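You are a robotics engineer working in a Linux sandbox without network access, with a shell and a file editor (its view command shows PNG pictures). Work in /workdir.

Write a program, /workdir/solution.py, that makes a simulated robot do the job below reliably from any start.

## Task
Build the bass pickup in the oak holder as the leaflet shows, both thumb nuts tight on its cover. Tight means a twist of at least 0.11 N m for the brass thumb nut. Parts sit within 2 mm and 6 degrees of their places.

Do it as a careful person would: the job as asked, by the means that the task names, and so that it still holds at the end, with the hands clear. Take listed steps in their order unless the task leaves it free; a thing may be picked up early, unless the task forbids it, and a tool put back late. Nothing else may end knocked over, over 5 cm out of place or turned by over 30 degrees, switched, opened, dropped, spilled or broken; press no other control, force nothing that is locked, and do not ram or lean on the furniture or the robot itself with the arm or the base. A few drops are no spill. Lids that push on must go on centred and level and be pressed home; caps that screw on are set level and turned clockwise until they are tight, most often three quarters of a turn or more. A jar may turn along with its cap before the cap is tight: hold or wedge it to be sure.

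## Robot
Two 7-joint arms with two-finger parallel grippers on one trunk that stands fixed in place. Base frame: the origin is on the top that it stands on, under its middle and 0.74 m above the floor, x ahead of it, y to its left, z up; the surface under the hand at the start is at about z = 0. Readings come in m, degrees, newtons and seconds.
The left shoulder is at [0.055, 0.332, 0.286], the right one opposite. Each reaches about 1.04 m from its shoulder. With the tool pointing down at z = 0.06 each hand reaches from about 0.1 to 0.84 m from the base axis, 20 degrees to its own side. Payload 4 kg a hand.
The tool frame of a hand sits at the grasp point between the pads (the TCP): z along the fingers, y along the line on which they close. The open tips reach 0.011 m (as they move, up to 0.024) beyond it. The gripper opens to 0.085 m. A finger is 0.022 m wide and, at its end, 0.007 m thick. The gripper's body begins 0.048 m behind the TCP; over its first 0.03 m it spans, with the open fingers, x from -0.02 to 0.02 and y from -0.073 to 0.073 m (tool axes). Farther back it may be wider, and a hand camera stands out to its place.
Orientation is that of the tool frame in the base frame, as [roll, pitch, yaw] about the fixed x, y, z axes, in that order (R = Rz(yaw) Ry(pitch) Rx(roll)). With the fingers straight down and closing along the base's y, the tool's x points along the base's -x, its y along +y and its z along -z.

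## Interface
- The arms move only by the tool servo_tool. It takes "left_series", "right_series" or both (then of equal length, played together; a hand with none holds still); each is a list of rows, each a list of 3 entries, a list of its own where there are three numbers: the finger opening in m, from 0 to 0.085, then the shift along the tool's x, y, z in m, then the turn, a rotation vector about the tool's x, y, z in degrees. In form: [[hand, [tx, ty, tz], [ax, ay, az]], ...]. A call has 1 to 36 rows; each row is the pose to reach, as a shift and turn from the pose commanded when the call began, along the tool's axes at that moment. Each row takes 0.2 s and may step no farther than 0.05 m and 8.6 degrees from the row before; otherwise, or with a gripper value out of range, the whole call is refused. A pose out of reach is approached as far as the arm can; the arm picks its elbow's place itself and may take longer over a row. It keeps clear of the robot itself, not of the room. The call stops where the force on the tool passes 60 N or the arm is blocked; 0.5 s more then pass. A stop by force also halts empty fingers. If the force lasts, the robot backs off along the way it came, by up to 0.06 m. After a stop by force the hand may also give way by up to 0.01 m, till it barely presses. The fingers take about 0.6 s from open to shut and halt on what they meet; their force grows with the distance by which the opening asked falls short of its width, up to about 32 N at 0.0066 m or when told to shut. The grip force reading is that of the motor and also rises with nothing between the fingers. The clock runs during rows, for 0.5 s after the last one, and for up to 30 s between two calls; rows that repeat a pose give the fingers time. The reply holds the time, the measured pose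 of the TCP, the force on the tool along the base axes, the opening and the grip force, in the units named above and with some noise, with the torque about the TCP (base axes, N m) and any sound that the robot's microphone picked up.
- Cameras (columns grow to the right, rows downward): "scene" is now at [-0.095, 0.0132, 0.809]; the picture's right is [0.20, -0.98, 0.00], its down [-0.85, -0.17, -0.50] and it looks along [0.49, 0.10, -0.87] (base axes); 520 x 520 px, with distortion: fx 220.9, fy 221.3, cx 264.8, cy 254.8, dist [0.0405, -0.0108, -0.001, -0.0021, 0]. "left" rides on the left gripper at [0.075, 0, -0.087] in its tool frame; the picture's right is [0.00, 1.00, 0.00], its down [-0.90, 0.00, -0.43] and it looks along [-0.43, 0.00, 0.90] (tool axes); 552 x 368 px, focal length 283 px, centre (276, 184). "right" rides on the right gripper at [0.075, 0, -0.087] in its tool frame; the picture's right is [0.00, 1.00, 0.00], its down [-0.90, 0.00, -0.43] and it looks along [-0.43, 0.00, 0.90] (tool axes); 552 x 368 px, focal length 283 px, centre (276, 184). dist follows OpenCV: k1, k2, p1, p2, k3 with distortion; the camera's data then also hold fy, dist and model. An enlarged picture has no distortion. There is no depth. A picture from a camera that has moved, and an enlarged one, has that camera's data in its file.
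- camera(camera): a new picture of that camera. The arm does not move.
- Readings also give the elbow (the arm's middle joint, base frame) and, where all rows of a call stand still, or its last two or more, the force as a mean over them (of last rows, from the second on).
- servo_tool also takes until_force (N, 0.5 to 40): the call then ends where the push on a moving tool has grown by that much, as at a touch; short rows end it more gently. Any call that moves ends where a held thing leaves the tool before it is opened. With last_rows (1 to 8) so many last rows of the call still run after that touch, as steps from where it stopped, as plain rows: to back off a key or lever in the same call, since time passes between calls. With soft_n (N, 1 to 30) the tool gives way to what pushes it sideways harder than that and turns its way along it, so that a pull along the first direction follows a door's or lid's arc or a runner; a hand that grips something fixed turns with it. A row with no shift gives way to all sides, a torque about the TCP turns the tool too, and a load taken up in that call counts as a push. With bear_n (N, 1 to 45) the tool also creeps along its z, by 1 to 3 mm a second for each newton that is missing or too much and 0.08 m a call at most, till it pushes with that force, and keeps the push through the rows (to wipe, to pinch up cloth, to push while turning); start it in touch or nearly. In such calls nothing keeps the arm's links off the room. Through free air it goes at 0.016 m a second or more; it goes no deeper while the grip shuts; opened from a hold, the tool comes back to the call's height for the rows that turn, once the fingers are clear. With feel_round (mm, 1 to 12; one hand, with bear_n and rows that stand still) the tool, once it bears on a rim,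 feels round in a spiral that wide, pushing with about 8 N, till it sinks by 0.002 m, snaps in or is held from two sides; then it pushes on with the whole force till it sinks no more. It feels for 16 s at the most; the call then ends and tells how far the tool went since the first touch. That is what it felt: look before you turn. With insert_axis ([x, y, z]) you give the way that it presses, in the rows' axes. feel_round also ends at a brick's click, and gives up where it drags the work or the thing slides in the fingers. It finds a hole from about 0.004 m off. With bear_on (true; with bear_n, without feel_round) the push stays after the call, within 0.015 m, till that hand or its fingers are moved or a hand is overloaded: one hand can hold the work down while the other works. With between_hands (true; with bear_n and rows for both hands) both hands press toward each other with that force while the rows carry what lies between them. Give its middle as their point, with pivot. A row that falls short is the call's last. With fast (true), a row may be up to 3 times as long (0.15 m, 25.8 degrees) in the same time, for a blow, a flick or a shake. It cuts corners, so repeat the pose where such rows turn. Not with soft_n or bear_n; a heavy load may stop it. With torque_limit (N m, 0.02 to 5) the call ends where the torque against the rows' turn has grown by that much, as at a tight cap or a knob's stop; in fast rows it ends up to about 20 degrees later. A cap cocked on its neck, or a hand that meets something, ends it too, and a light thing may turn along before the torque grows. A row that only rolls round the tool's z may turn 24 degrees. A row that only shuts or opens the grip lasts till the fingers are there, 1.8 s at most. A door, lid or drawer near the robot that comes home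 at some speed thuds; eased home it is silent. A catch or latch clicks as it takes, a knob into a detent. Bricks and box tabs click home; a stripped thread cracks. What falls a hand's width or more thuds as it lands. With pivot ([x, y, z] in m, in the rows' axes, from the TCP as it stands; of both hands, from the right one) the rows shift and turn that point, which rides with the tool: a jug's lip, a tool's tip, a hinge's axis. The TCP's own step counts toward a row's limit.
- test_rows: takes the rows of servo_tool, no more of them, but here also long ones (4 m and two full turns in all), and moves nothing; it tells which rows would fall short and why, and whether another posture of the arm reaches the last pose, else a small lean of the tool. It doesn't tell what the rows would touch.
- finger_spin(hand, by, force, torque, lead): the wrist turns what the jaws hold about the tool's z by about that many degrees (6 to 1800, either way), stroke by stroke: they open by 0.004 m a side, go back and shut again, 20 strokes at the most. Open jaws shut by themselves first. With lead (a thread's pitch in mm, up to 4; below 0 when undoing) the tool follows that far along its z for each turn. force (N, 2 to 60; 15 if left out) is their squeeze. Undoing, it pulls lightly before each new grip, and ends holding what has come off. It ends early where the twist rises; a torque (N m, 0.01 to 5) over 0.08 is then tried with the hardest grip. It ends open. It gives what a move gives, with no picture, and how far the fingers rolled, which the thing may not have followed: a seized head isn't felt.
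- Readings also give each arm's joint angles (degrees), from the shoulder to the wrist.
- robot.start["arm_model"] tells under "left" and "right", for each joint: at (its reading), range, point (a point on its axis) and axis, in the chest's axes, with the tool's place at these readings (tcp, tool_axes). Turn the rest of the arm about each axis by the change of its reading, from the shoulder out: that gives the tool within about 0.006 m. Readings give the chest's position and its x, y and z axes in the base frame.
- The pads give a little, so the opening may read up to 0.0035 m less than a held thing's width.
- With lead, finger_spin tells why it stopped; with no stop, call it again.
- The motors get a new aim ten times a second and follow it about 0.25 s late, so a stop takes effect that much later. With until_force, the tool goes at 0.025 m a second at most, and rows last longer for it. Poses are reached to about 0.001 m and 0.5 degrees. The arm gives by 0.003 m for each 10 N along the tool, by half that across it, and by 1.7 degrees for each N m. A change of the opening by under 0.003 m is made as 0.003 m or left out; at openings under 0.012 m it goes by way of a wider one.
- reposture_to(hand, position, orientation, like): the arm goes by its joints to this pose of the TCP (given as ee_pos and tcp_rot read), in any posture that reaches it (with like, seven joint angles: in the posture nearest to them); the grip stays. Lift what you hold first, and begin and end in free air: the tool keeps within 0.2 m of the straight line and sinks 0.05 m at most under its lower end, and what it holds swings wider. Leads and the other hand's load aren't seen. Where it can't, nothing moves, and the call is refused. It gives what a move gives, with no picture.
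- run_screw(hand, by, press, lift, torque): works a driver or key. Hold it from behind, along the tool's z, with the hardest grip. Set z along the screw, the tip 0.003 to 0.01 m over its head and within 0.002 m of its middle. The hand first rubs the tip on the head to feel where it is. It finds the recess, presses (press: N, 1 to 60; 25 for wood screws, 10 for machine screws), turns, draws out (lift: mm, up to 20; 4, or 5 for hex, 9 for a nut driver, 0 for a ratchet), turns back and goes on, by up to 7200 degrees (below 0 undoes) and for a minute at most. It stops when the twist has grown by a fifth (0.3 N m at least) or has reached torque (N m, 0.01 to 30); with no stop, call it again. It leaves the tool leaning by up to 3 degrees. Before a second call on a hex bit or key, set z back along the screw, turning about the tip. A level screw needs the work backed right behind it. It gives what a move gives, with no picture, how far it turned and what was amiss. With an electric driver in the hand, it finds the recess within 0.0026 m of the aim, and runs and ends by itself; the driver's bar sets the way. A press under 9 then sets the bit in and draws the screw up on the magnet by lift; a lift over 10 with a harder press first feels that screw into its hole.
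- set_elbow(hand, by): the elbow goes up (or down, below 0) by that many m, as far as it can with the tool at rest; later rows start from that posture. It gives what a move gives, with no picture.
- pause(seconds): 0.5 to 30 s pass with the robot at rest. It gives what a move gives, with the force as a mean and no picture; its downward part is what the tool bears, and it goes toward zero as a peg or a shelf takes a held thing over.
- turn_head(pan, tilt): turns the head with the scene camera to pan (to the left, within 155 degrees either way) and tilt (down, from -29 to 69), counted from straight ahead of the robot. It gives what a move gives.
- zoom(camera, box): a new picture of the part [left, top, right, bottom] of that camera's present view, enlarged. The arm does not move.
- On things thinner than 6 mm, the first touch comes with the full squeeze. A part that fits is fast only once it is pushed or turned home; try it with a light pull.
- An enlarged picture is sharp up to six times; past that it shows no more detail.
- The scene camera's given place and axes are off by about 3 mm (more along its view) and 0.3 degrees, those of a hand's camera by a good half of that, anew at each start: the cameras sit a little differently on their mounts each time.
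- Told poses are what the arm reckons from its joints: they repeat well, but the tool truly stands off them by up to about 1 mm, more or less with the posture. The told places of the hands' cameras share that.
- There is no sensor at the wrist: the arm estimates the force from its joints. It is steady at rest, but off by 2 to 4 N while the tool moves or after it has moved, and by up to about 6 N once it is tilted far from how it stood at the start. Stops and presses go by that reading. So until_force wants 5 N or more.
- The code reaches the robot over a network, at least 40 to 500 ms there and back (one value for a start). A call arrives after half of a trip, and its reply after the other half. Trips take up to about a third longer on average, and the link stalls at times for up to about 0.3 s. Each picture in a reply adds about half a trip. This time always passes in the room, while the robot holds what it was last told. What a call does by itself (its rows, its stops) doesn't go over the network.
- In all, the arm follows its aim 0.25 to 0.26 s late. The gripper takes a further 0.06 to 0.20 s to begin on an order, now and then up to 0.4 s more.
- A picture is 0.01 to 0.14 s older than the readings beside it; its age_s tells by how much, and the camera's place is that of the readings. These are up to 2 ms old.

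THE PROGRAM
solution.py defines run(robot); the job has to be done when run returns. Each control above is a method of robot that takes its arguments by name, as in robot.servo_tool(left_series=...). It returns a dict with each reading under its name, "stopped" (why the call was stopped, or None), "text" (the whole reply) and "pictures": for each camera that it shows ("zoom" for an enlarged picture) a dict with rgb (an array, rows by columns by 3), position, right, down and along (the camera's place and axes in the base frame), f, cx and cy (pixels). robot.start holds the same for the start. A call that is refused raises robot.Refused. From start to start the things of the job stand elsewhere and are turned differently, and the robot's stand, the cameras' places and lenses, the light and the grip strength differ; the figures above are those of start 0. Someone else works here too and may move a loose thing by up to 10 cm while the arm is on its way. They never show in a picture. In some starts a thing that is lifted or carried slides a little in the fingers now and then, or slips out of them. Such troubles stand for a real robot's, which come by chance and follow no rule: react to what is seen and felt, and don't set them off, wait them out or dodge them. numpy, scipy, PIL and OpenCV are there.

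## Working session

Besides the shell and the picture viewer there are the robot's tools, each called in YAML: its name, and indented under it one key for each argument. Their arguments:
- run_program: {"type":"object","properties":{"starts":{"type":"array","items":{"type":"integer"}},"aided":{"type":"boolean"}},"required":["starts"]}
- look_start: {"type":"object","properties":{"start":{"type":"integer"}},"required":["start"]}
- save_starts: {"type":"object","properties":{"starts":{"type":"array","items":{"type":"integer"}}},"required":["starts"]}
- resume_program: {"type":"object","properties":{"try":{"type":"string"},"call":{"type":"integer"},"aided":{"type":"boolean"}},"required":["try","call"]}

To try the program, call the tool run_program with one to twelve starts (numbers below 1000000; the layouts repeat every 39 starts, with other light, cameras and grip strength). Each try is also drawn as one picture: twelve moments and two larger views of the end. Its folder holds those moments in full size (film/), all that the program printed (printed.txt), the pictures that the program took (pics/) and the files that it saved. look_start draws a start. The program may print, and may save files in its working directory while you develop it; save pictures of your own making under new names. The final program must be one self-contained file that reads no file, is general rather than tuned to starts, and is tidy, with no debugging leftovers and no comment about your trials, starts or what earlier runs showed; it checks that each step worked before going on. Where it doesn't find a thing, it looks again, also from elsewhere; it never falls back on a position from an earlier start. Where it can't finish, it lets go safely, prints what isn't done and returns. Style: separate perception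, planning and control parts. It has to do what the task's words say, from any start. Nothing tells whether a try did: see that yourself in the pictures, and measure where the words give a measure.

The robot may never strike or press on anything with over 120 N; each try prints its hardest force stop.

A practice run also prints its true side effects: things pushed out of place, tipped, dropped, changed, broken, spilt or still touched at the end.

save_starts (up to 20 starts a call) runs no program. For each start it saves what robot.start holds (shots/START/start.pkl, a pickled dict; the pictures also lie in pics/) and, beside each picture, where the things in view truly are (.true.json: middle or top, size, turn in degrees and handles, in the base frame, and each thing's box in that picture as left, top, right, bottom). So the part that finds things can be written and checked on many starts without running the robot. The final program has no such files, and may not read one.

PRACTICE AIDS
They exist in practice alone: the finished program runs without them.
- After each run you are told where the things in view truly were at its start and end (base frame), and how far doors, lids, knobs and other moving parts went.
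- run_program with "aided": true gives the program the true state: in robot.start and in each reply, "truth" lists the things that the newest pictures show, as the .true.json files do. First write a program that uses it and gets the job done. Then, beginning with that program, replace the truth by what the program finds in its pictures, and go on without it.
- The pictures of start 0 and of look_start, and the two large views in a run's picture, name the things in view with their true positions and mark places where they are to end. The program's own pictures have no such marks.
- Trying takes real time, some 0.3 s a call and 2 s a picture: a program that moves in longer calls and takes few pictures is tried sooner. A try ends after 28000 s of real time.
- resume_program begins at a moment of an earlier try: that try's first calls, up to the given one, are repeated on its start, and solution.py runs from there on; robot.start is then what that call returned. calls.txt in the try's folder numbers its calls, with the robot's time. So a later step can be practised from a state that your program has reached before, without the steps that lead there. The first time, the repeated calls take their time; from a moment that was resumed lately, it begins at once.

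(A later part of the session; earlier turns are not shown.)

```bash
cd /workdir; cat src/40* 
```

```text
# ======================================================================================
# Planning: kinematics, clearance and routes
# ======================================================================================


class Kinematics:
    """One arm, described standing straight up with all joints at zero."""

    def __init__(self, model, chest):
        self.limits = np.array(model['range'], float)
        self.points = apply(chest, np.multiply(model['point'], 1000))
        self.axes = unit(np.array(model['axis'])) @ chest[:3, :3].T
        tool = shift(*np.multiply(model['tcp'], 1000))
        tool[:3, :3] = Rotation.from_matrix(np.transpose(model['tool_axes'])).as_matrix()
        links = self.links(-np.array(model['at']))
        self.points, self.axes = self.joints(links)
        self.tool = links[-1] @ chest @ tool
        self.shoulder = np.r_[self.points[0, :2], self.points[1, 2]]

    def links(self, q):
        """How each link is moved from the upright arm, for joint angles (..., 7)."""
        angle = np.radians(q)[..., None, None]
        cross = np.cross(np.eye(3), self.axes[:, None])
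        spin = np.eye(3) + np.sin(angle) * cross + (1 - np.cos(angle)) * (cross @ cross)
        links = np.zeros(np.shape(q) + (4, 4))
        links[..., :3, :3] = spin
        links[..., :3, 3] = self.points - (spin @ self.points[..., None])[..., 0]
        links[..., 3, 3] = 1
        for i in range(1, 7):
            links[..., i, :, :] = links[..., i - 1, :, :] @ links[..., i, :, :]
        return links

    def joints(self, links):
        spin = links[..., :3, :3]
        return (spin @ self.points[..., None])[..., 0] + links[..., :3, 3], (spin @ self.axes[..., None])[..., 0]

    def forward(self, q):
        return self.links(q)[..., -1, :, :] @ self.tool

    def slack(self, q):
        """Degrees left to the nearest joint limit or to a stretched elbow."""
        low = self.limits[:, 0] + [0, 0, 0, 15, 0, 0, 0]
        return np.minimum(q - low, self.limits[:, 1] - q).min(-1)

    def converge(self, q, target, rounds=3):
        """The postures nearest to q (n, 7) with the tool at the target, and which of them got there."""
        for left in range(rounds, -1, -1):
            links = self.links(q)
            tool = links[:, -1] @ self.tool
            twist = Rotation.from_matrix(target[..., :3, :3] @ tool[:, :3, :3].swapaxes(1, 2)).as_rotvec()
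            error = np.c_[target[..., :3, 3] - tool[:, :3, 3], 300 * twist]
            if not left:
                return q, norm(error) < 0.5
            points, axes = self.joints(links)
            jacobian = np.concatenate([np.cross(axes, tool[:, None, :3, 3] - points), 300 * axes], 2)
            gram = jacobian.swapaxes(1, 2) @ jacobian + 4 * np.eye(6)
            q = q + np.degrees(jacobian @ np.linalg.solve(gram, error[..., None]))[..., 0]

    def postures(self, target):
        """Postures that reach the target, with the elbow at steps round its circle."""
        upper, fore = np.diff(self.points[[1, 3, 5], 2])
        span = target[:3, 3] - (self.tool[2, 3] - self.points[5, 2]) * target[:3, 2] - self.shoulder
        length = norm(span)
        if not 220 < length < upper + fore - 5:
            return np.zeros((0, 7))
        along = (upper ** 2 - fore ** 2 + length ** 2) / (2 * length)
        side = unit(np.cross([0, 0, 1], span))
        swivel = np.radians(np.arange(-60, 61, 10))[:, None]
        elbow = along * span / length + np.sqrt(upper ** 2 - along ** 2) * (
            np.cos(swivel) * np.cross(span / length, side) + np.sin(swivel) * side)
        first, second = unit(elbow), unit(span - elbow)
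        hinge = unit(np.cross(first, second))
        bend = np.degrees(np.arccos((first * second).sum(1)))

        def frames(axis):
            return np.stack([np.cross(hinge, axis), hinge, axis], 2)

        def both_ways(m):
            angles = np.degrees([np.arctan2(m[:, 1, 2], m[:, 0, 2]), np.arccos(m[:, 2, 2].clip(-1, 1)),
                                 np.arctan2(m[:, 2, 1], -m[:, 2, 0])]).T
            return angles, angles * [1, -1, 1] + [180, 0, 180]

        wrist = frames(second).swapaxes(1, 2) @ target[:3, :3] @ self.tool[:3, :3].T
        q = np.vstack([np.c_[a, bend, b] for a in both_ways(frames(first)) for b in both_ways(wrist)])
        q = wrap(q * np.sign(self.axes.sum(1)))
        q = q[self.slack(q) > 0]
        if not len(q):
            return q
        q, reached = self.converge(q, target)
        return q[reached & (self.slack(q) > JOINT_SLACK)]


DOWN = turn(x=180)
JOINT_SLACK = 3.0
REST = np.array([0.0, -20, 0, 62, 0, 30, 0])
LEVERS = np.array([800, 900, 550, 600, 320, 330, 110]) * np.pi / 180  # sweep of the arm per degree of a joint

# Balls that wrap the arm: joints before it, height above the shoulder, offset outward, radius.
ARM_BALLS = np.array([
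    (0, -255, 0, 50), (0, -205, 0, 50), (0, -155, 0, 50), (1, -110, 0, 52), (1, -60, -12, 56), (1, 0, -28, 55),
    (2, 0, 32, 55), (2, 60, 24, 54), (2, 120, 12, 52), (2, 180, 10, 52), (3, 240, 10, 54), (3, 300, 12, 54),
    (3, 360, 24, 54), (3, 421, 32, 55), (4, 421, -24, 55), (4, 480, -14, 52), (4, 540, 0, 44), (4, 590, 0, 42),
    (4, 640, 0, 42), (5, 690, 12, 42), (5, 735, 16, 44), (6, 735, -16, 44), (6, 780, -12, 42), (6, 830, 0, 40)])


class Arm:
    """What the planner knows of an arm: its shape, its posture and what it holds."""

    def __init__(self, name, model, chest):
        self.name = name
        self.kinematics = Kinematics(model, chest)
        self.side = np.sign(self.kinematics.shoulder[1])
        self.q = np.array(model['at'], float)
        self.tool = self.aim = self.kinematics.forward(self.q)
        self.gap = self.asked_gap = WIDE_OPEN
        self.held = None  # a thing, with its pose in the tool frame
        self.camera = CAMERA_MOUNT

    def balls(self, q, hand):
        """Centres (..., n, 3) and radii of the arm's balls, followed by those of the hand."""
        links = self.kinematics.links(q)
        frames = np.concatenate([np.broadcast_to(np.eye(4), links[..., :1, :, :].shape), links], -3)
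        frames = frames[..., ARM_BALLS[:, 0], :3, :]
        upright = self.kinematics.shoulder + np.c_[0 * ARM_BALLS[:, 1], self.side * ARM_BALLS[:, 2], ARM_BALLS[:, 1]]
        arm = (frames[..., :3] @ upright[..., None])[..., 0] + frames[..., 3]
        tool = links[..., -1, :, :] @ self.kinematics.tool
        placed = hand[:, :3] @ tool[..., :3, :3].swapaxes(-1, -2) + tool[..., None, :3, 3]
        return np.concatenate([arm, placed], -2), np.r_[ARM_BALLS[:, 3], hand[:, 3]]


class Space:
    """The room in which one arm, with given balls at its hand, can move while the other stands still.
    A laden hand has to stay low and point down, so that a part that slips does not fall far."""

    def __init__(self, arm, hand, solids, other, other_q, laden=False):
        self.arm, self.hand, self.solids, self.laden = arm, hand, solids, laden
        self.kinematics = arm.kinematics
        centres, radii = other.balls(other_q, hand_balls(WIDE_OPEN))
        self.other = centres[radii > 12], radii[radii > 12]
        self.moving = np.r_[ARM_BALLS[:, 0] > 1, np.ones(len(hand), bool)]
        self.outer = np.r_[ARM_BALLS[:, 1] > 600, np.ones(len(hand), bool)]
        self.inner = np.r_[ARM_BALLS[:, 1] < 200, np.zeros(len(hand), bool)]

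    def clearance(self, q):
        return self.gaps(q).min(1)

    def gaps(self, q):
        """For postures (n, 7): the room beyond the safety margins to each solid, to the arm itself,
        to the other arm and to the edge of the elbow-up postures, which are those that the robot keeps to."""
        centres, radii = self.arm.balls(q, self.hand)
        centres = centres.astype('f4')
        padded = radii * 1.15

        def between(chosen, others, other_radii):
            a = centres[:, chosen]
            squares = (a ** 2).sum(-1)[..., None] + (others ** 2).sum(-1)[..., None, :] - 2 * a @ others.swapaxes(-1, -2)
            return (np.sqrt(np.maximum(squares, 0)) - padded[chosen, None] - other_radii).min((1, 2))

        room = (distances(centres[:, self.moving], self.solids) - padded[self.moving, None]).min(1)
        own = between(self.outer, centres[:, self.inner], radii[self.inner] + 8)
        other = between(self.moving & (radii > 6), self.other[0].astype('f4'), self.other[1] + 15)
        shoulder, elbow, wrist = (centres[:, np.flatnonzero(ARM_BALLS[:, 1] == z)].mean(1) for z in (0, 421, 735))
        line = unit(wrist - shoulder)
        outward = unit(np.cross(line, np.cross(elbow - shoulder, line)))
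        upward = outward[:, 2] / np.hypot(line[:, 0], line[:, 1])
        gaps = np.c_[room, own, other, 400 * (upward - np.cos(np.radians(62))), elbow[:, 0] + 130]
        if self.laden:
            tool = self.kinematics.forward(q)
            gaps = np.c_[gaps, 200 - tool[:, 2, 3], -200 * (tool[:, 2, 2] + 0.5)]
        return gaps

    def descents(self, q, start, end):
        """Follows the straight line from start to end from the postures q, as the servo would.
        Gives the postures at the end and the least clearance and joint slack on the way."""
        steps = int(norm(end[:3, 3] - start[:3, 3]) // 30) + 1
        room, slack = self.clearance(q), self.kinematics.slack(q)
        for share in np.arange(1, steps + 1) / steps:
            q, reached = self.kinematics.converge(q, between_poses(start, end, share), 2)
            room = np.where(reached, np.minimum(room, self.clearance(q)), -np.inf)
            slack = np.minimum(slack, self.kinematics.slack(q))
        return q, room, slack

    def free(self, a, b, least):
        shares = np.linspace(0, 1, int(abs(b - a) @ LEVERS / 18) + 2)[:, None]
        return all((self.gaps(a + part * (b - a)) >= least).all() for part in (shares[::6], shares))

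    def level_route(self, a, b, least, depth=3):
        """A direct route, propped up by postures at the height of its ends wherever it would sag."""
        if self.free(a, b, least):
            return [b]
        if not depth:
            return None
        start, middle, end = self.kinematics.forward(np.array([a, (a + b) / 2, b]))
        prop = raised(middle, max(0, (start[2, 3] + end[2, 3]) / 2 - middle[2, 3]) + 12)
        (q,), (reached,) = self.kinematics.converge((a + b)[None] / 2, prop, 5)
        if not reached or self.kinematics.slack(q) < JOINT_SLACK or (self.gaps(q[None]) < least).any():
            return None
        first = self.level_route(a, q, least, depth - 1)
        second = first and self.level_route(q, b, least, depth - 1)
        return second and first + second

    def searched_route(self, a, b, least):
        """A route found by growing random trees from both ends, then shortened."""
        chance = np.random.default_rng(0)
        low, high = self.kinematics.limits.T + np.array([[20], [-8]])
        trees = [([a], [-1]), ([b], [-1])]

        def grow(tree, goal, steps):
            nodes, parents = tree
            at = int(norm((np.array(nodes) - goal) * LEVERS).argmin())
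            for _ in range(steps):
                way = goal - nodes[at]
                share = min(1.0, 250 / max(norm(way * LEVERS), 1e-6))
                if not self.free(nodes[at], nodes[at] + share * way, least):
                    break
                nodes.append(nodes[at] + share * way)
                parents.append(at)
                at = len(nodes) - 1
                if share == 1:
                    return at, True
            return at, False

        def branch(tree, at):
            return [] if at < 0 else branch(tree, tree[1][at]) + [tree[0][at]]

        for attempt in range(150 if self.laden else 1500):
            one, other = trees[attempt % 2], trees[1 - attempt % 2]
            goal = chance.normal(a + chance.random() * (b - a), chance.uniform(15, 70) / (1 + self.laden))
            if self.laden:
                tool = self.kinematics.forward(goal)
                goal = self.kinematics.converge(goal[None], shift(*tool[:2, 3], 150) @ turn(z=heading(tool)) @ DOWN)[0][0]
            tip, _ = grow(one, goal.clip(low, high), 3)
            meeting, met = grow(other, one[0][tip], 30)
            if met:
                path = branch(one, tip) + branch(other, meeting)[-2::-1]
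                return self.shortened(path[::-1] if attempt % 2 else path, least, chance)[1:]
        return None

    def shortened(self, path, least, chance):
        for _ in range(60):
            if len(path) < 3:
                break
            i, j = np.sort(chance.choice(len(path) - 1, 2, replace=False))
            a, b = (path[k] + chance.random() * (path[k + 1] - path[k]) for k in (i, j))
            if self.free(a, b, least):
                path = path[:i + 1] + [a, b] + path[j + 1:]
        kept = [0]
        while kept[-1] < len(path) - 1:
            kept.append(next(j for j in range(len(path) - 1, kept[-1], -1)
                             if j == kept[-1] + 1 or self.free(path[kept[-1]], path[j], least)))
        return [path[i] for i in kept]

    def hops(self, a, b):
        """Splits a move until the tool stays near a straight line, so that the robot takes it as it is."""
        places = self.kinematics.forward(np.linspace(a, b, 13))[:, :3, 3]
        bulge = norm(places - np.linspace(places[0], places[-1], 13)).max()
        if bulge < 130 and places[:, 2].min() > places[[0, -1], 2].min() - 30 and abs(b - a).max() < 170:
            return [b]
        return self.hops(a, (a + b) / 2) + self.hops((a + b) / 2, b)

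    def route(self, a, b):
        """Postures that lead from a to b in joint-straight hops, or None."""
        least = np.minimum(0, self.gaps(np.array([a, b])).min(0) - 0.5)
        path = self.level_route(a, b, least) or self.searched_route(a, b, least)
        return path and [q for start, end in zip([a] + path, path) for q in self.hops(start, end)]
```

```bash
cd /workdir; cat src/41* src/50*
```

```text
# ======================================================================================
# Planning: grasps, places and viewpoints
# ======================================================================================

CLUTTER_TOP = 60.0  # nothing in the work area is taller than this
HOVER = 72.0  # the height of the lowest point of the hand and its load between moves
GRIP_HEIGHT = {PLATE: 0.6, MAGNET: 3.0, COIL: 7.5, POLE: 11.0, COVER: 9.0, NUT: 4.0}  # fingertips over the underside
CARRY_WEIGHTS = np.array([1, 1, 1, 1, 0.7, 0.7, 0.3])  # how much each joint counts in the length of a carry
RELEASE = 4.0  # how much wider than a part the fingers open to let it go


@dataclass
class Move:
    """A tool pose to which an arm comes straight down, from the posture q, with its fingers so far apart."""
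    tool: np.ndarray
    gap: float
    cost: float
    held: Thing = None  # the part in the tool frame, when the fingers are shut
    laden: bool = False  # whether the hand comes with the part or for it
    hover: float = HOVER
    arm: Arm = None
    q: np.ndarray = None


def wrapped(gap, held=None):
    """The balls round the hand and what it holds."""
    if held is None:
        return hand_balls(gap)
    corners = held.corners()
    return np.vstack([hand_balls(gap), np.c_[np.vstack([corners, (corners[:4] + corners[4:]) / 2]), np.zeros(12)]])


def lowest(tool, balls):
    return (apply(tool, balls[:, :3])[:, 2] - balls[:, 3]).min()


def hand_room(tools, gap, solids, heights=(0, 6, 14, 26, 44)):
    """The least distance between the hand and the solids on the way down to each of the tool poses."""
    balls, tools = hand_balls(gap), np.array(tools)
    near = np.flatnonzero(distances(tools[:, :3, 3], solids).min(0) < 230)
    if not len(near):
        return np.full(len(tools), 99.0)
    centres = balls[:, :3] @ tools[:, :3, :3].swapaxes(1, 2) + tools[:, None, :3, 3]
    return np.min([(distances(centres + [0, 0, height], [solids[i] for i in near]).min(2) - 1.1 * balls[:, 3]).min(1)
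                   for height in heights], 0)


def spins(shape):
    return range(0, 360, 15 if shape.round else 180)


def grasp_poses(thing):
    """Tool poses that take the thing across its width, each with a cost and the thing as it is then held."""
    shape = thing.shape
    lying = thing.pose[2, 2] < 0.8 and shape.round
    level_spin = np.degrees(np.arctan2(thing.pose[2, 1], thing.pose[2, 0]))
    for spin in (level_spin, level_spin + 180) if lying else spins(shape):
        frame = thing.pose @ turn(z=spin)
        level = turn(z=heading(frame @ turn(z=90)) - 90)
        for tilt in (-55, -45, -35, 0, 35, 45, 55) if lying else (0, -10, 10, -20, 20, -30, 30, -42, 42):
            sine, cosine = np.sin(np.radians(abs(tilt))), np.cos(np.radians(tilt))
            if lying:  # a corner of the pad goes to the end that will be the top
                offsets, height = [np.sign(tilt) * (11 * cosine - shape.height / 2)], 0.7 + 11 * sine - shape.width / 2
                cost = abs(tilt - 45) / 12 if tilt else 15
            else:
                offsets = [0] if shape.round else about(0.38 * min(shape.length, 104), 8)
                height = max(GRIP_HEIGHT[shape], 0.6 + 11 * sine) - shape.height / 2
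                cost = abs(tilt) / 5
            for offset in offsets:
                tip = thing.middle + offset * (level if lying else frame)[:3, 0] + [0, 0, height]
                tool = shift(*tip) @ level @ DOWN @ turn(y=tilt) @ shift(z=-finger_reach(shape.width))
                held = Thing(shape, inverse(tool) @ frame)
                if held.pose[2, 2] > 0:
                    held.pose = held.pose @ shift(z=shape.height) @ turn(y=180)
                yield tool, cost + (0 if lying else abs(offset) / 8), held


class Planner:
    def __init__(self, arms):
        self.arms = arms
        self.bench = None

    def other(self, arm):
        return self.arms[1 - self.arms.index(arm)]

    def fixtures(self, arm):
        if self.bench:
            return self.bench.fixtures
        centres, radii = arm.balls(arm.q, hand_balls(arm.gap))  # the bench has not been seen yet
        left = max(440, (centres[:, 1] + radii).max() + 10)
        return HEAD_POST + ROOM + [layer(100), block((-FAR, FAR), (left, FAR), (-FAR, FAR))] + [
            block((x, FAR), (-FAR, FAR), (-FAR, top)) for x, top in ((130, 210), (470, 290), (640, FAR))]

    def route(self, arm, q):
        other = self.other(arm)
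        solids = self.fixtures(arm) + [layer(CLUTTER_TOP)]
        return Space(arm, wrapped(arm.gap, arm.held), solids, other, other.q, bool(arm.held)).route(arm.q, q)

    def postures(self, arm, move):
        """The postures from which an arm can make a move, and their costs. The other arm is taken to be at rest."""
        above = raised(move.tool, max(0, move.hover - lowest(move.tool, wrapped(min(move.gap, 30), move.held))))
        present, reached = arm.kinematics.converge(arm.q[None], above)
        q = np.vstack([arm.kinematics.postures(above), present[reached & (abs(present - arm.q).max() < 20)]])
        if len(q):
            balls = wrapped(move.held.shape.width, move.held) if move.laden else wrapped(WIDE_OPEN)
            q = q[Space(arm, balls, self.bench.fixtures + [layer(CLUTTER_TOP - 8)], self.other(arm), REST).clearance(q) > 0]
        if not len(q):
            return q, np.zeros(0)
        balls = hand_balls(move.gap)
        space = Space(arm, balls[balls[:, 3] > 12], self.bench.fixtures + [layer(0)], self.other(arm), REST)
        _, room, slack = space.descents(q, above, move.tool)
        costs = (move.cost + np.maximum(0, 25 - room) / 5 + np.maximum(0, 20 - slack) / 5
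                 + np.maximum(0, 10 - abs(q[:, [1, 5]])).sum(1) / 8)
        able = (room > 0) & (slack > JOINT_SLACK)
        return q[able], costs[able]

    def options(self, arm, moves, onward=None):
        """The moves that the arm can make, each in its best posture, the more promising ones first.
        With onward, a function that gives the postures and costs of the move to follow, these count too."""
        for move in sorted(moves, key=lambda move: move.cost + angle_between(arm.tool, move.tool) / 90):
            later, later_costs = onward(move) if onward else (arm.q[None], np.zeros(1))
            q, costs = self.postures(arm, move) if len(later) else ([], None)
            if len(q):
                carry = norm((q[:, None] - later) * CARRY_WEIGHTS)
                if onward or move.laden:
                    costs = costs + np.where(carry < 150, carry / 45 + later_costs, np.inf).min(1)
                costs = costs + norm(q - arm.q) / 90
                if costs.min() < np.inf:
                    yield replace(move, cost=costs.min(), arm=arm, q=q[costs.argmin()])

    def best(self, arm, moves, onward=None):
        """The cheapest of the first few moves that the arm can make."""
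        options = sorted(itertools.islice(self.options(arm, moves, onward), 4), key=lambda move: move.cost)
        return next((move for move in options if not move.laden or self.route(arm, move.q)), None)

    def grasps(self, thing):
        """The grasps of a loose thing that leave room for the hand."""
        tools, costs, helds = zip(*grasp_poses(thing))
        others = solids_of(other for other in self.bench.things if other is not thing) + self.bench.fixtures
        shut = hand_room(tools, thing.shape.width, others, [0])
        gaps = thing.shape.width + np.array([16, 9, 5])
        rooms = np.array([np.minimum(shut, hand_room(tools, gap, others + thing.solids)) for gap in gaps])
        penalties = np.where(rooms > 0.3, np.maximum(0, 4 - rooms) * 1.5 + [[0], [1], [3]], np.inf)
        return [Move(tool, gaps[k], cost + penalty, held)
                for tool, cost, held, k, penalty in zip(tools, costs, helds, penalties.argmin(0), penalties.min(0))
                if penalty < np.inf]

    def release_height(self, tool, seat):
        """How far above this tool pose the fingers have to stay to be clear of the pickup."""
        heights = np.arange(0, 16, 0.5)
        solids = solids_of(self.bench.built)
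        room = hand_room([raised(tool, height) for height in heights], seat.shape.width + 1, solids, [0])
        return heights[room < -0.5].max(initial=-0.5) + 0.5

    def placings(self, held, seat):
        """The moves that bring a part, as it is held, to its seat."""
        lean = np.degrees(np.arccos(np.clip(-held.pose[2, 2], -1, 1)))
        if lean > (4 if seat.shape is NUT else 22):
            return []
        tools = [self.bench.target(seat) @ turn(z=spin) @ inverse(held.pose) for spin in range(0, 360, 180)]
        others = solids_of(self.bench.loose + [self.bench.pole_block])
        return [Move(tool, seat.shape.width + RELEASE, lean / 4, held, True) for tool in tools
                if self.release_height(tool, seat) <= seat.drop 
                and hand_room([tool], seat.shape.width + RELEASE, others)[0] > 0]

    def seating(self, held, seat, tool):
        """Of the two tool poses that bring a held part to its seat, the one nearer to that given."""
        tools = [self.bench.target(seat) @ turn(z=spin) @ inverse(held.pose) for spin in (0, 180)]
        return min(tools, key=lambda other: angle_between(tool, other))

    def onward(self, arm, seat):
        """A function that gives, for a grasp, the postures in which the arm easily seats the part, and their costs."""
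        known = {}

        def postures(grasp):
            key = (grasp.held.pose.round() + 0.0).tobytes()
            if key not in known:
                found = [self.postures(arm, move) for move in self.placings(grasp.held, seat)]
                q, costs = (np.concatenate(part) for part in zip((np.zeros((0, 7)), []), *found))
                known[key] = q[costs < 7.5], costs[costs < 7.5]
            return known[key]
        return postures

    def fetching(self, things, seat, arms):
        """The thing to take next and its grasp: if possible, one with which it can go straight to its seat."""
        grasps = [(thing, self.grasps(thing)) for thing in things if not self.burden(thing)]
        grasps.sort(key=lambda pair: min((move.cost for move in pair[1]), default=0) // 2 * 1000 + apart(pair[0].pose, self.bench.frame))
        for direct in (True, False) if seat else (False,):
            choices = []
            for change, arm in enumerate(arms):
                onward = self.onward(arm, seat) if direct else None
                for thing, moves in grasps:
                    move = self.best(arm, moves, onward)
                    if move and move.cost < 6:
                        return thing, move
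                    choices += [(move.cost + 3 * change, thing, move)] if move else []
            if choices:
                return min(choices, key=lambda choice: choice[0])[1:]
        return None, None

    def burden(self, thing):
        """The loose things that rest on this one."""
        return [other for other in self.bench.loose if other is not thing and other.corners()[:, 2].min() > thing.pose[2, 3] + 2.5
                and distances(other.middle * [1, 1, 0] + [0, 0, thing.pose[2, 3] + 2], thing.solids).min() < 1]

    def neighbours(self, thing):
        """The loose things that may be in the way of taking this one, nearest first."""
        gaps = {other: distances(other.corners(), thing.solids).min() for other in self.bench.loose if other is not thing}
        return self.burden(thing) or sorted((other for other in gaps if gaps[other] < 35), key=gaps.get)

    def setting_down(self, arm):
        """A move that leaves the held part, upright if it can be, where either hand takes it with ease."""
        bench, held = self.bench, arm.held
        spots = bench.cells[bench.doubt < 0.3] * [1, 1, 0]
        room = distances(spots + [0, 0, 2], solids_of(bench.things)).min(1) - held.shape.length / 2
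        open_air = distances(spots + [0, 0, 50], bench.fixtures).min(1)
        spans = np.array([norm(spots[:, :2] - a.kinematics.shoulder[:2]) for a in self.arms])
        builders = [[265 < norm(bench.frame[:2, 3] - a.kinematics.shoulder[:2]) < 650] for a in self.arms]
        handy = (builders & (spans > 280) & (spans < 660)).any(0)
        costs = (norm(spots - arm.tool[:3, 3]) / 150 + np.maximum(0, 30 - room) / 4 + np.maximum(0, 130 - open_air) / 12
                 + 20 * ~handy + np.maximum(0, abs(spans[self.arms.index(arm)] - 480) - 170) / 25)
        costs[(room < 4) | (open_air < held.shape.length / 2 + 15)] = np.inf
        for attitude in attitudes(held.shape):
            for k in np.argsort(costs)[:min(12, np.isfinite(costs).sum())]:
                tools = [shift(*spots[k]) @ turn(z=spin) @ attitude @ inverse(held.pose) for spin in range(0, 360, 30)]
                tools = [raised(tool, max(0, 0.3 - lowest(tool, hand_balls(held.shape.width)))) for tool in tools if tool[2, 2] < -0.5]
                rooms = hand_room(tools, held.shape.width + 12, solids_of(bench.things)) if tools else []
                chosen = self.best(arm, [Move(tool, held.shape.width + 12, 0, held, True) for tool, room in zip(tools, rooms) if room > 3])
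                if chosen:
                    return chosen
        return None

    def viewpoint(self, point, distance, arms, azimuths=range(0, 360, 30), slants=(-15, 10, -38, 35)):
        """A move that puts a hand's camera at a distance from a point on the bench, with a clear line of sight."""
        for arm in arms:
            cameras = [(shift(*point) @ turn(z=azimuth) @ DOWN @ turn(y=slant) @ turn(z=90) @ shift(z=-distance), abs(slant + 15) / 12)
                       for azimuth in azimuths for slant in slants]
            moves = [Move(camera @ turn(x=-8) @ inverse(CAMERA_MOUNT), WIDE_OPEN, cost, hover=0) for camera, cost in cameras
                     if distances(np.linspace(camera[:3, 3], point, 12)[:-1], self.bench.fixtures).min() > 5]
            chosen = self.best(arm, moves)
            if chosen:
                return chosen
        return None


# ======================================================================================
# Control: the calls to the robot
# ======================================================================================

TOUCH = 7.0  # newtons at which a guarded move ends


class Setback(Exception):
    """A step did not work out; the message tells which."""


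class Failure(Exception):
    """The job cannot be finished; the message tells why."""


class Rig:
    def __init__(self, robot):
        self.robot, start = robot, robot.start
        chest = shift(*np.multiply(start['chest position'], 1000))
        chest[:3, :3] = np.transpose(start['chest axes'])
        self.arms = [Arm(name, start['arm_model'][name], chest) for name in ('right', 'left')]
        self.lenses = start['pictures']
        self.read(start)
        for arm in self.arms:
            arm.aim = arm.tool

    def read(self, reply):
        for arm in self.arms:
            arm.q = np.array(reply[f'{arm.name}_joint angles'], float)
            arm.gap = 1000 * reply[f'{arm.name}_finger_gap']
            arm.tool = shift(*np.multiply(reply[f'{arm.name}_ee_pos'], 1000))
            arm.tool[:3, :3] = Rotation.from_euler('xyz', reply[f'{arm.name}_tcp_rot'], degrees=True).as_matrix()

    def call(self, control, **arguments):
        try:
            return getattr(self.robot, control)(**arguments)
        except self.robot.Refused as refusal:
            raise Setback(f'{control} was refused: {refusal}') from None

    def act(self, arm, goal, control, **arguments):
        """Makes a call that moves an arm toward a goal, and keeps track of the pose that it is told to hold."""
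        reply = self.call(control, **arguments)
        self.read(reply)
        arrived = goal is not None and not reply['stopped'] and norm(arm.tool[:3, 3] - goal[:3, 3]) < 4
        arm.aim = goal if arrived else arm.tool
        return reply

    def hop(self, arm, q):
        """Goes to a posture by the joints; if that is refused, the servo takes the tool along the same path."""
        goal = arm.kinematics.forward(q)
        angles = Rotation.from_matrix(goal[:3, :3]).as_euler('xyz', degrees=True)
        try:
            stopped = self.act(arm, goal, 'reposture_to', hand=arm.name, position=(goal[:3, 3] / 1000).tolist(),
                               orientation=angles.tolist(), like=q.tolist())['stopped']
        except Setback:
            path = np.linspace(arm.q, q, int(abs(q - arm.q).max() / 15) + 2)[1:]
            stopped = any(self.move(arm, pose) for pose in arm.kinematics.forward(path))
        if stopped:
            raise Setback(f'the {arm.name} arm was stopped on its way')

    def move(self, arm, goal, stride=15.0, wait=0, **options):
        """Moves the tool along a straight line; tells whether it was stopped on the way."""
        way = inverse(arm.aim) @ goal
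        offset, twist = way[:3, 3], rotation_vector(way)
        count = int(min(36 - wait, max(norm(offset) / stride, norm(twist) / 6) + 1))
        rows = [[arm.asked_gap / 1000, (share * offset / 1000).tolist(), (share * twist).tolist()]
                for share in np.arange(1, count + 1) / count]
        options[f'{arm.name}_series'] = rows + rows[-1:] * wait
        return bool(self.act(arm, goal, 'servo_tool', **options)['stopped'])

    def lower(self, arm, goal, force=TOUCH, stride=4.0):
        """Moves until the goal or a touch; gives the height above the goal at which the tool ends."""
        self.move(arm, goal, stride, until_force=force)
        return arm.tool[2, 3] - goal[2, 3]

    @staticmethod
    def trimmed(arm, goal):
        """The goal, offset by the level distance by which the tool now lags behind its aim."""
        return shift(*(arm.aim - arm.tool)[:2, 3].clip(-1.5, 1.5)) @ goal

    def set_fingers(self, arm, gap):
        arm.asked_gap = float(min(gap, WIDE_OPEN))
        self.move(arm, arm.aim, wait=1)

    def spin(self, arm, angle, torque, lead):
        """Screws in what the fingers hold; tells whether the twist reached the torque."""
        reply = self.act(arm, None, 'finger_spin', hand=arm.name, by=angle, force=15, torque=torque, lead=lead)
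        arm.asked_gap = min(arm.gap, WIDE_OPEN)
        return 'torque asked' in reply['text']

    def zoom(self, camera, pose, points):
        """An enlarged picture that takes in the points."""
        lens = self.lenses[camera]
        size = np.array(lens['rgb'].shape[1::-1], float)
        local = apply(inverse(pose), points)
        uv = ([lens['cx'], lens['cy']] + lens['f'] * local[:, :2] / np.maximum(local[:, 2:], 1)).clip(0, size)
        half = size / 2 * np.clip((np.ptp(uv, axis=0) / size).max() + 0.02, 1 / 6, 1)
        centre = ((uv.min(0) + uv.max(0)) / 2).clip(half, size - half)
        return self.call('zoom', camera=camera, box=np.r_[centre - half, centre + half].tolist())['pictures']['zoom']

    def overlook(self, points):
        """A view of the points from the head."""
        picture = self.zoom('scene', camera_pose(self.lenses['scene']), points)
        return self.masked(View(picture, camera_pose(picture)))

    def look(self, arm, points):
        """A view of the points from a hand; the place of its camera also gives that of the tool."""
        picture = self.zoom(arm.name, arm.tool @ arm.camera, points)
        arm.tool = camera_pose(picture) @ inverse(CAMERA_MOUNT)
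        return self.masked(View(picture, arm.tool @ arm.camera))

    def finger_view(self, arm):
        """A view of the hand's own fingers, in the tool frame."""
        points = np.vstack([pad.corners() for pad in finger_pads(arm.gap + 16)])
        return View(self.zoom(arm.name, CAMERA_MOUNT, points), CAMERA_MOUNT)

    def masked(self, view):
        for arm in self.arms:
            hand = hand_balls(arm.gap)
            centres, radii = arm.balls(arm.q, hand)
            centres[-len(hand):] = apply(arm.tool, hand[:, :3])
            view.mask_balls(centres, radii)
            if norm(arm.tool[:3, 3] - view.eye) < 150:
                view.usable &= view.beside([pad.moved(arm.tool) for pad in finger_pads(arm.gap)])
        return view
```

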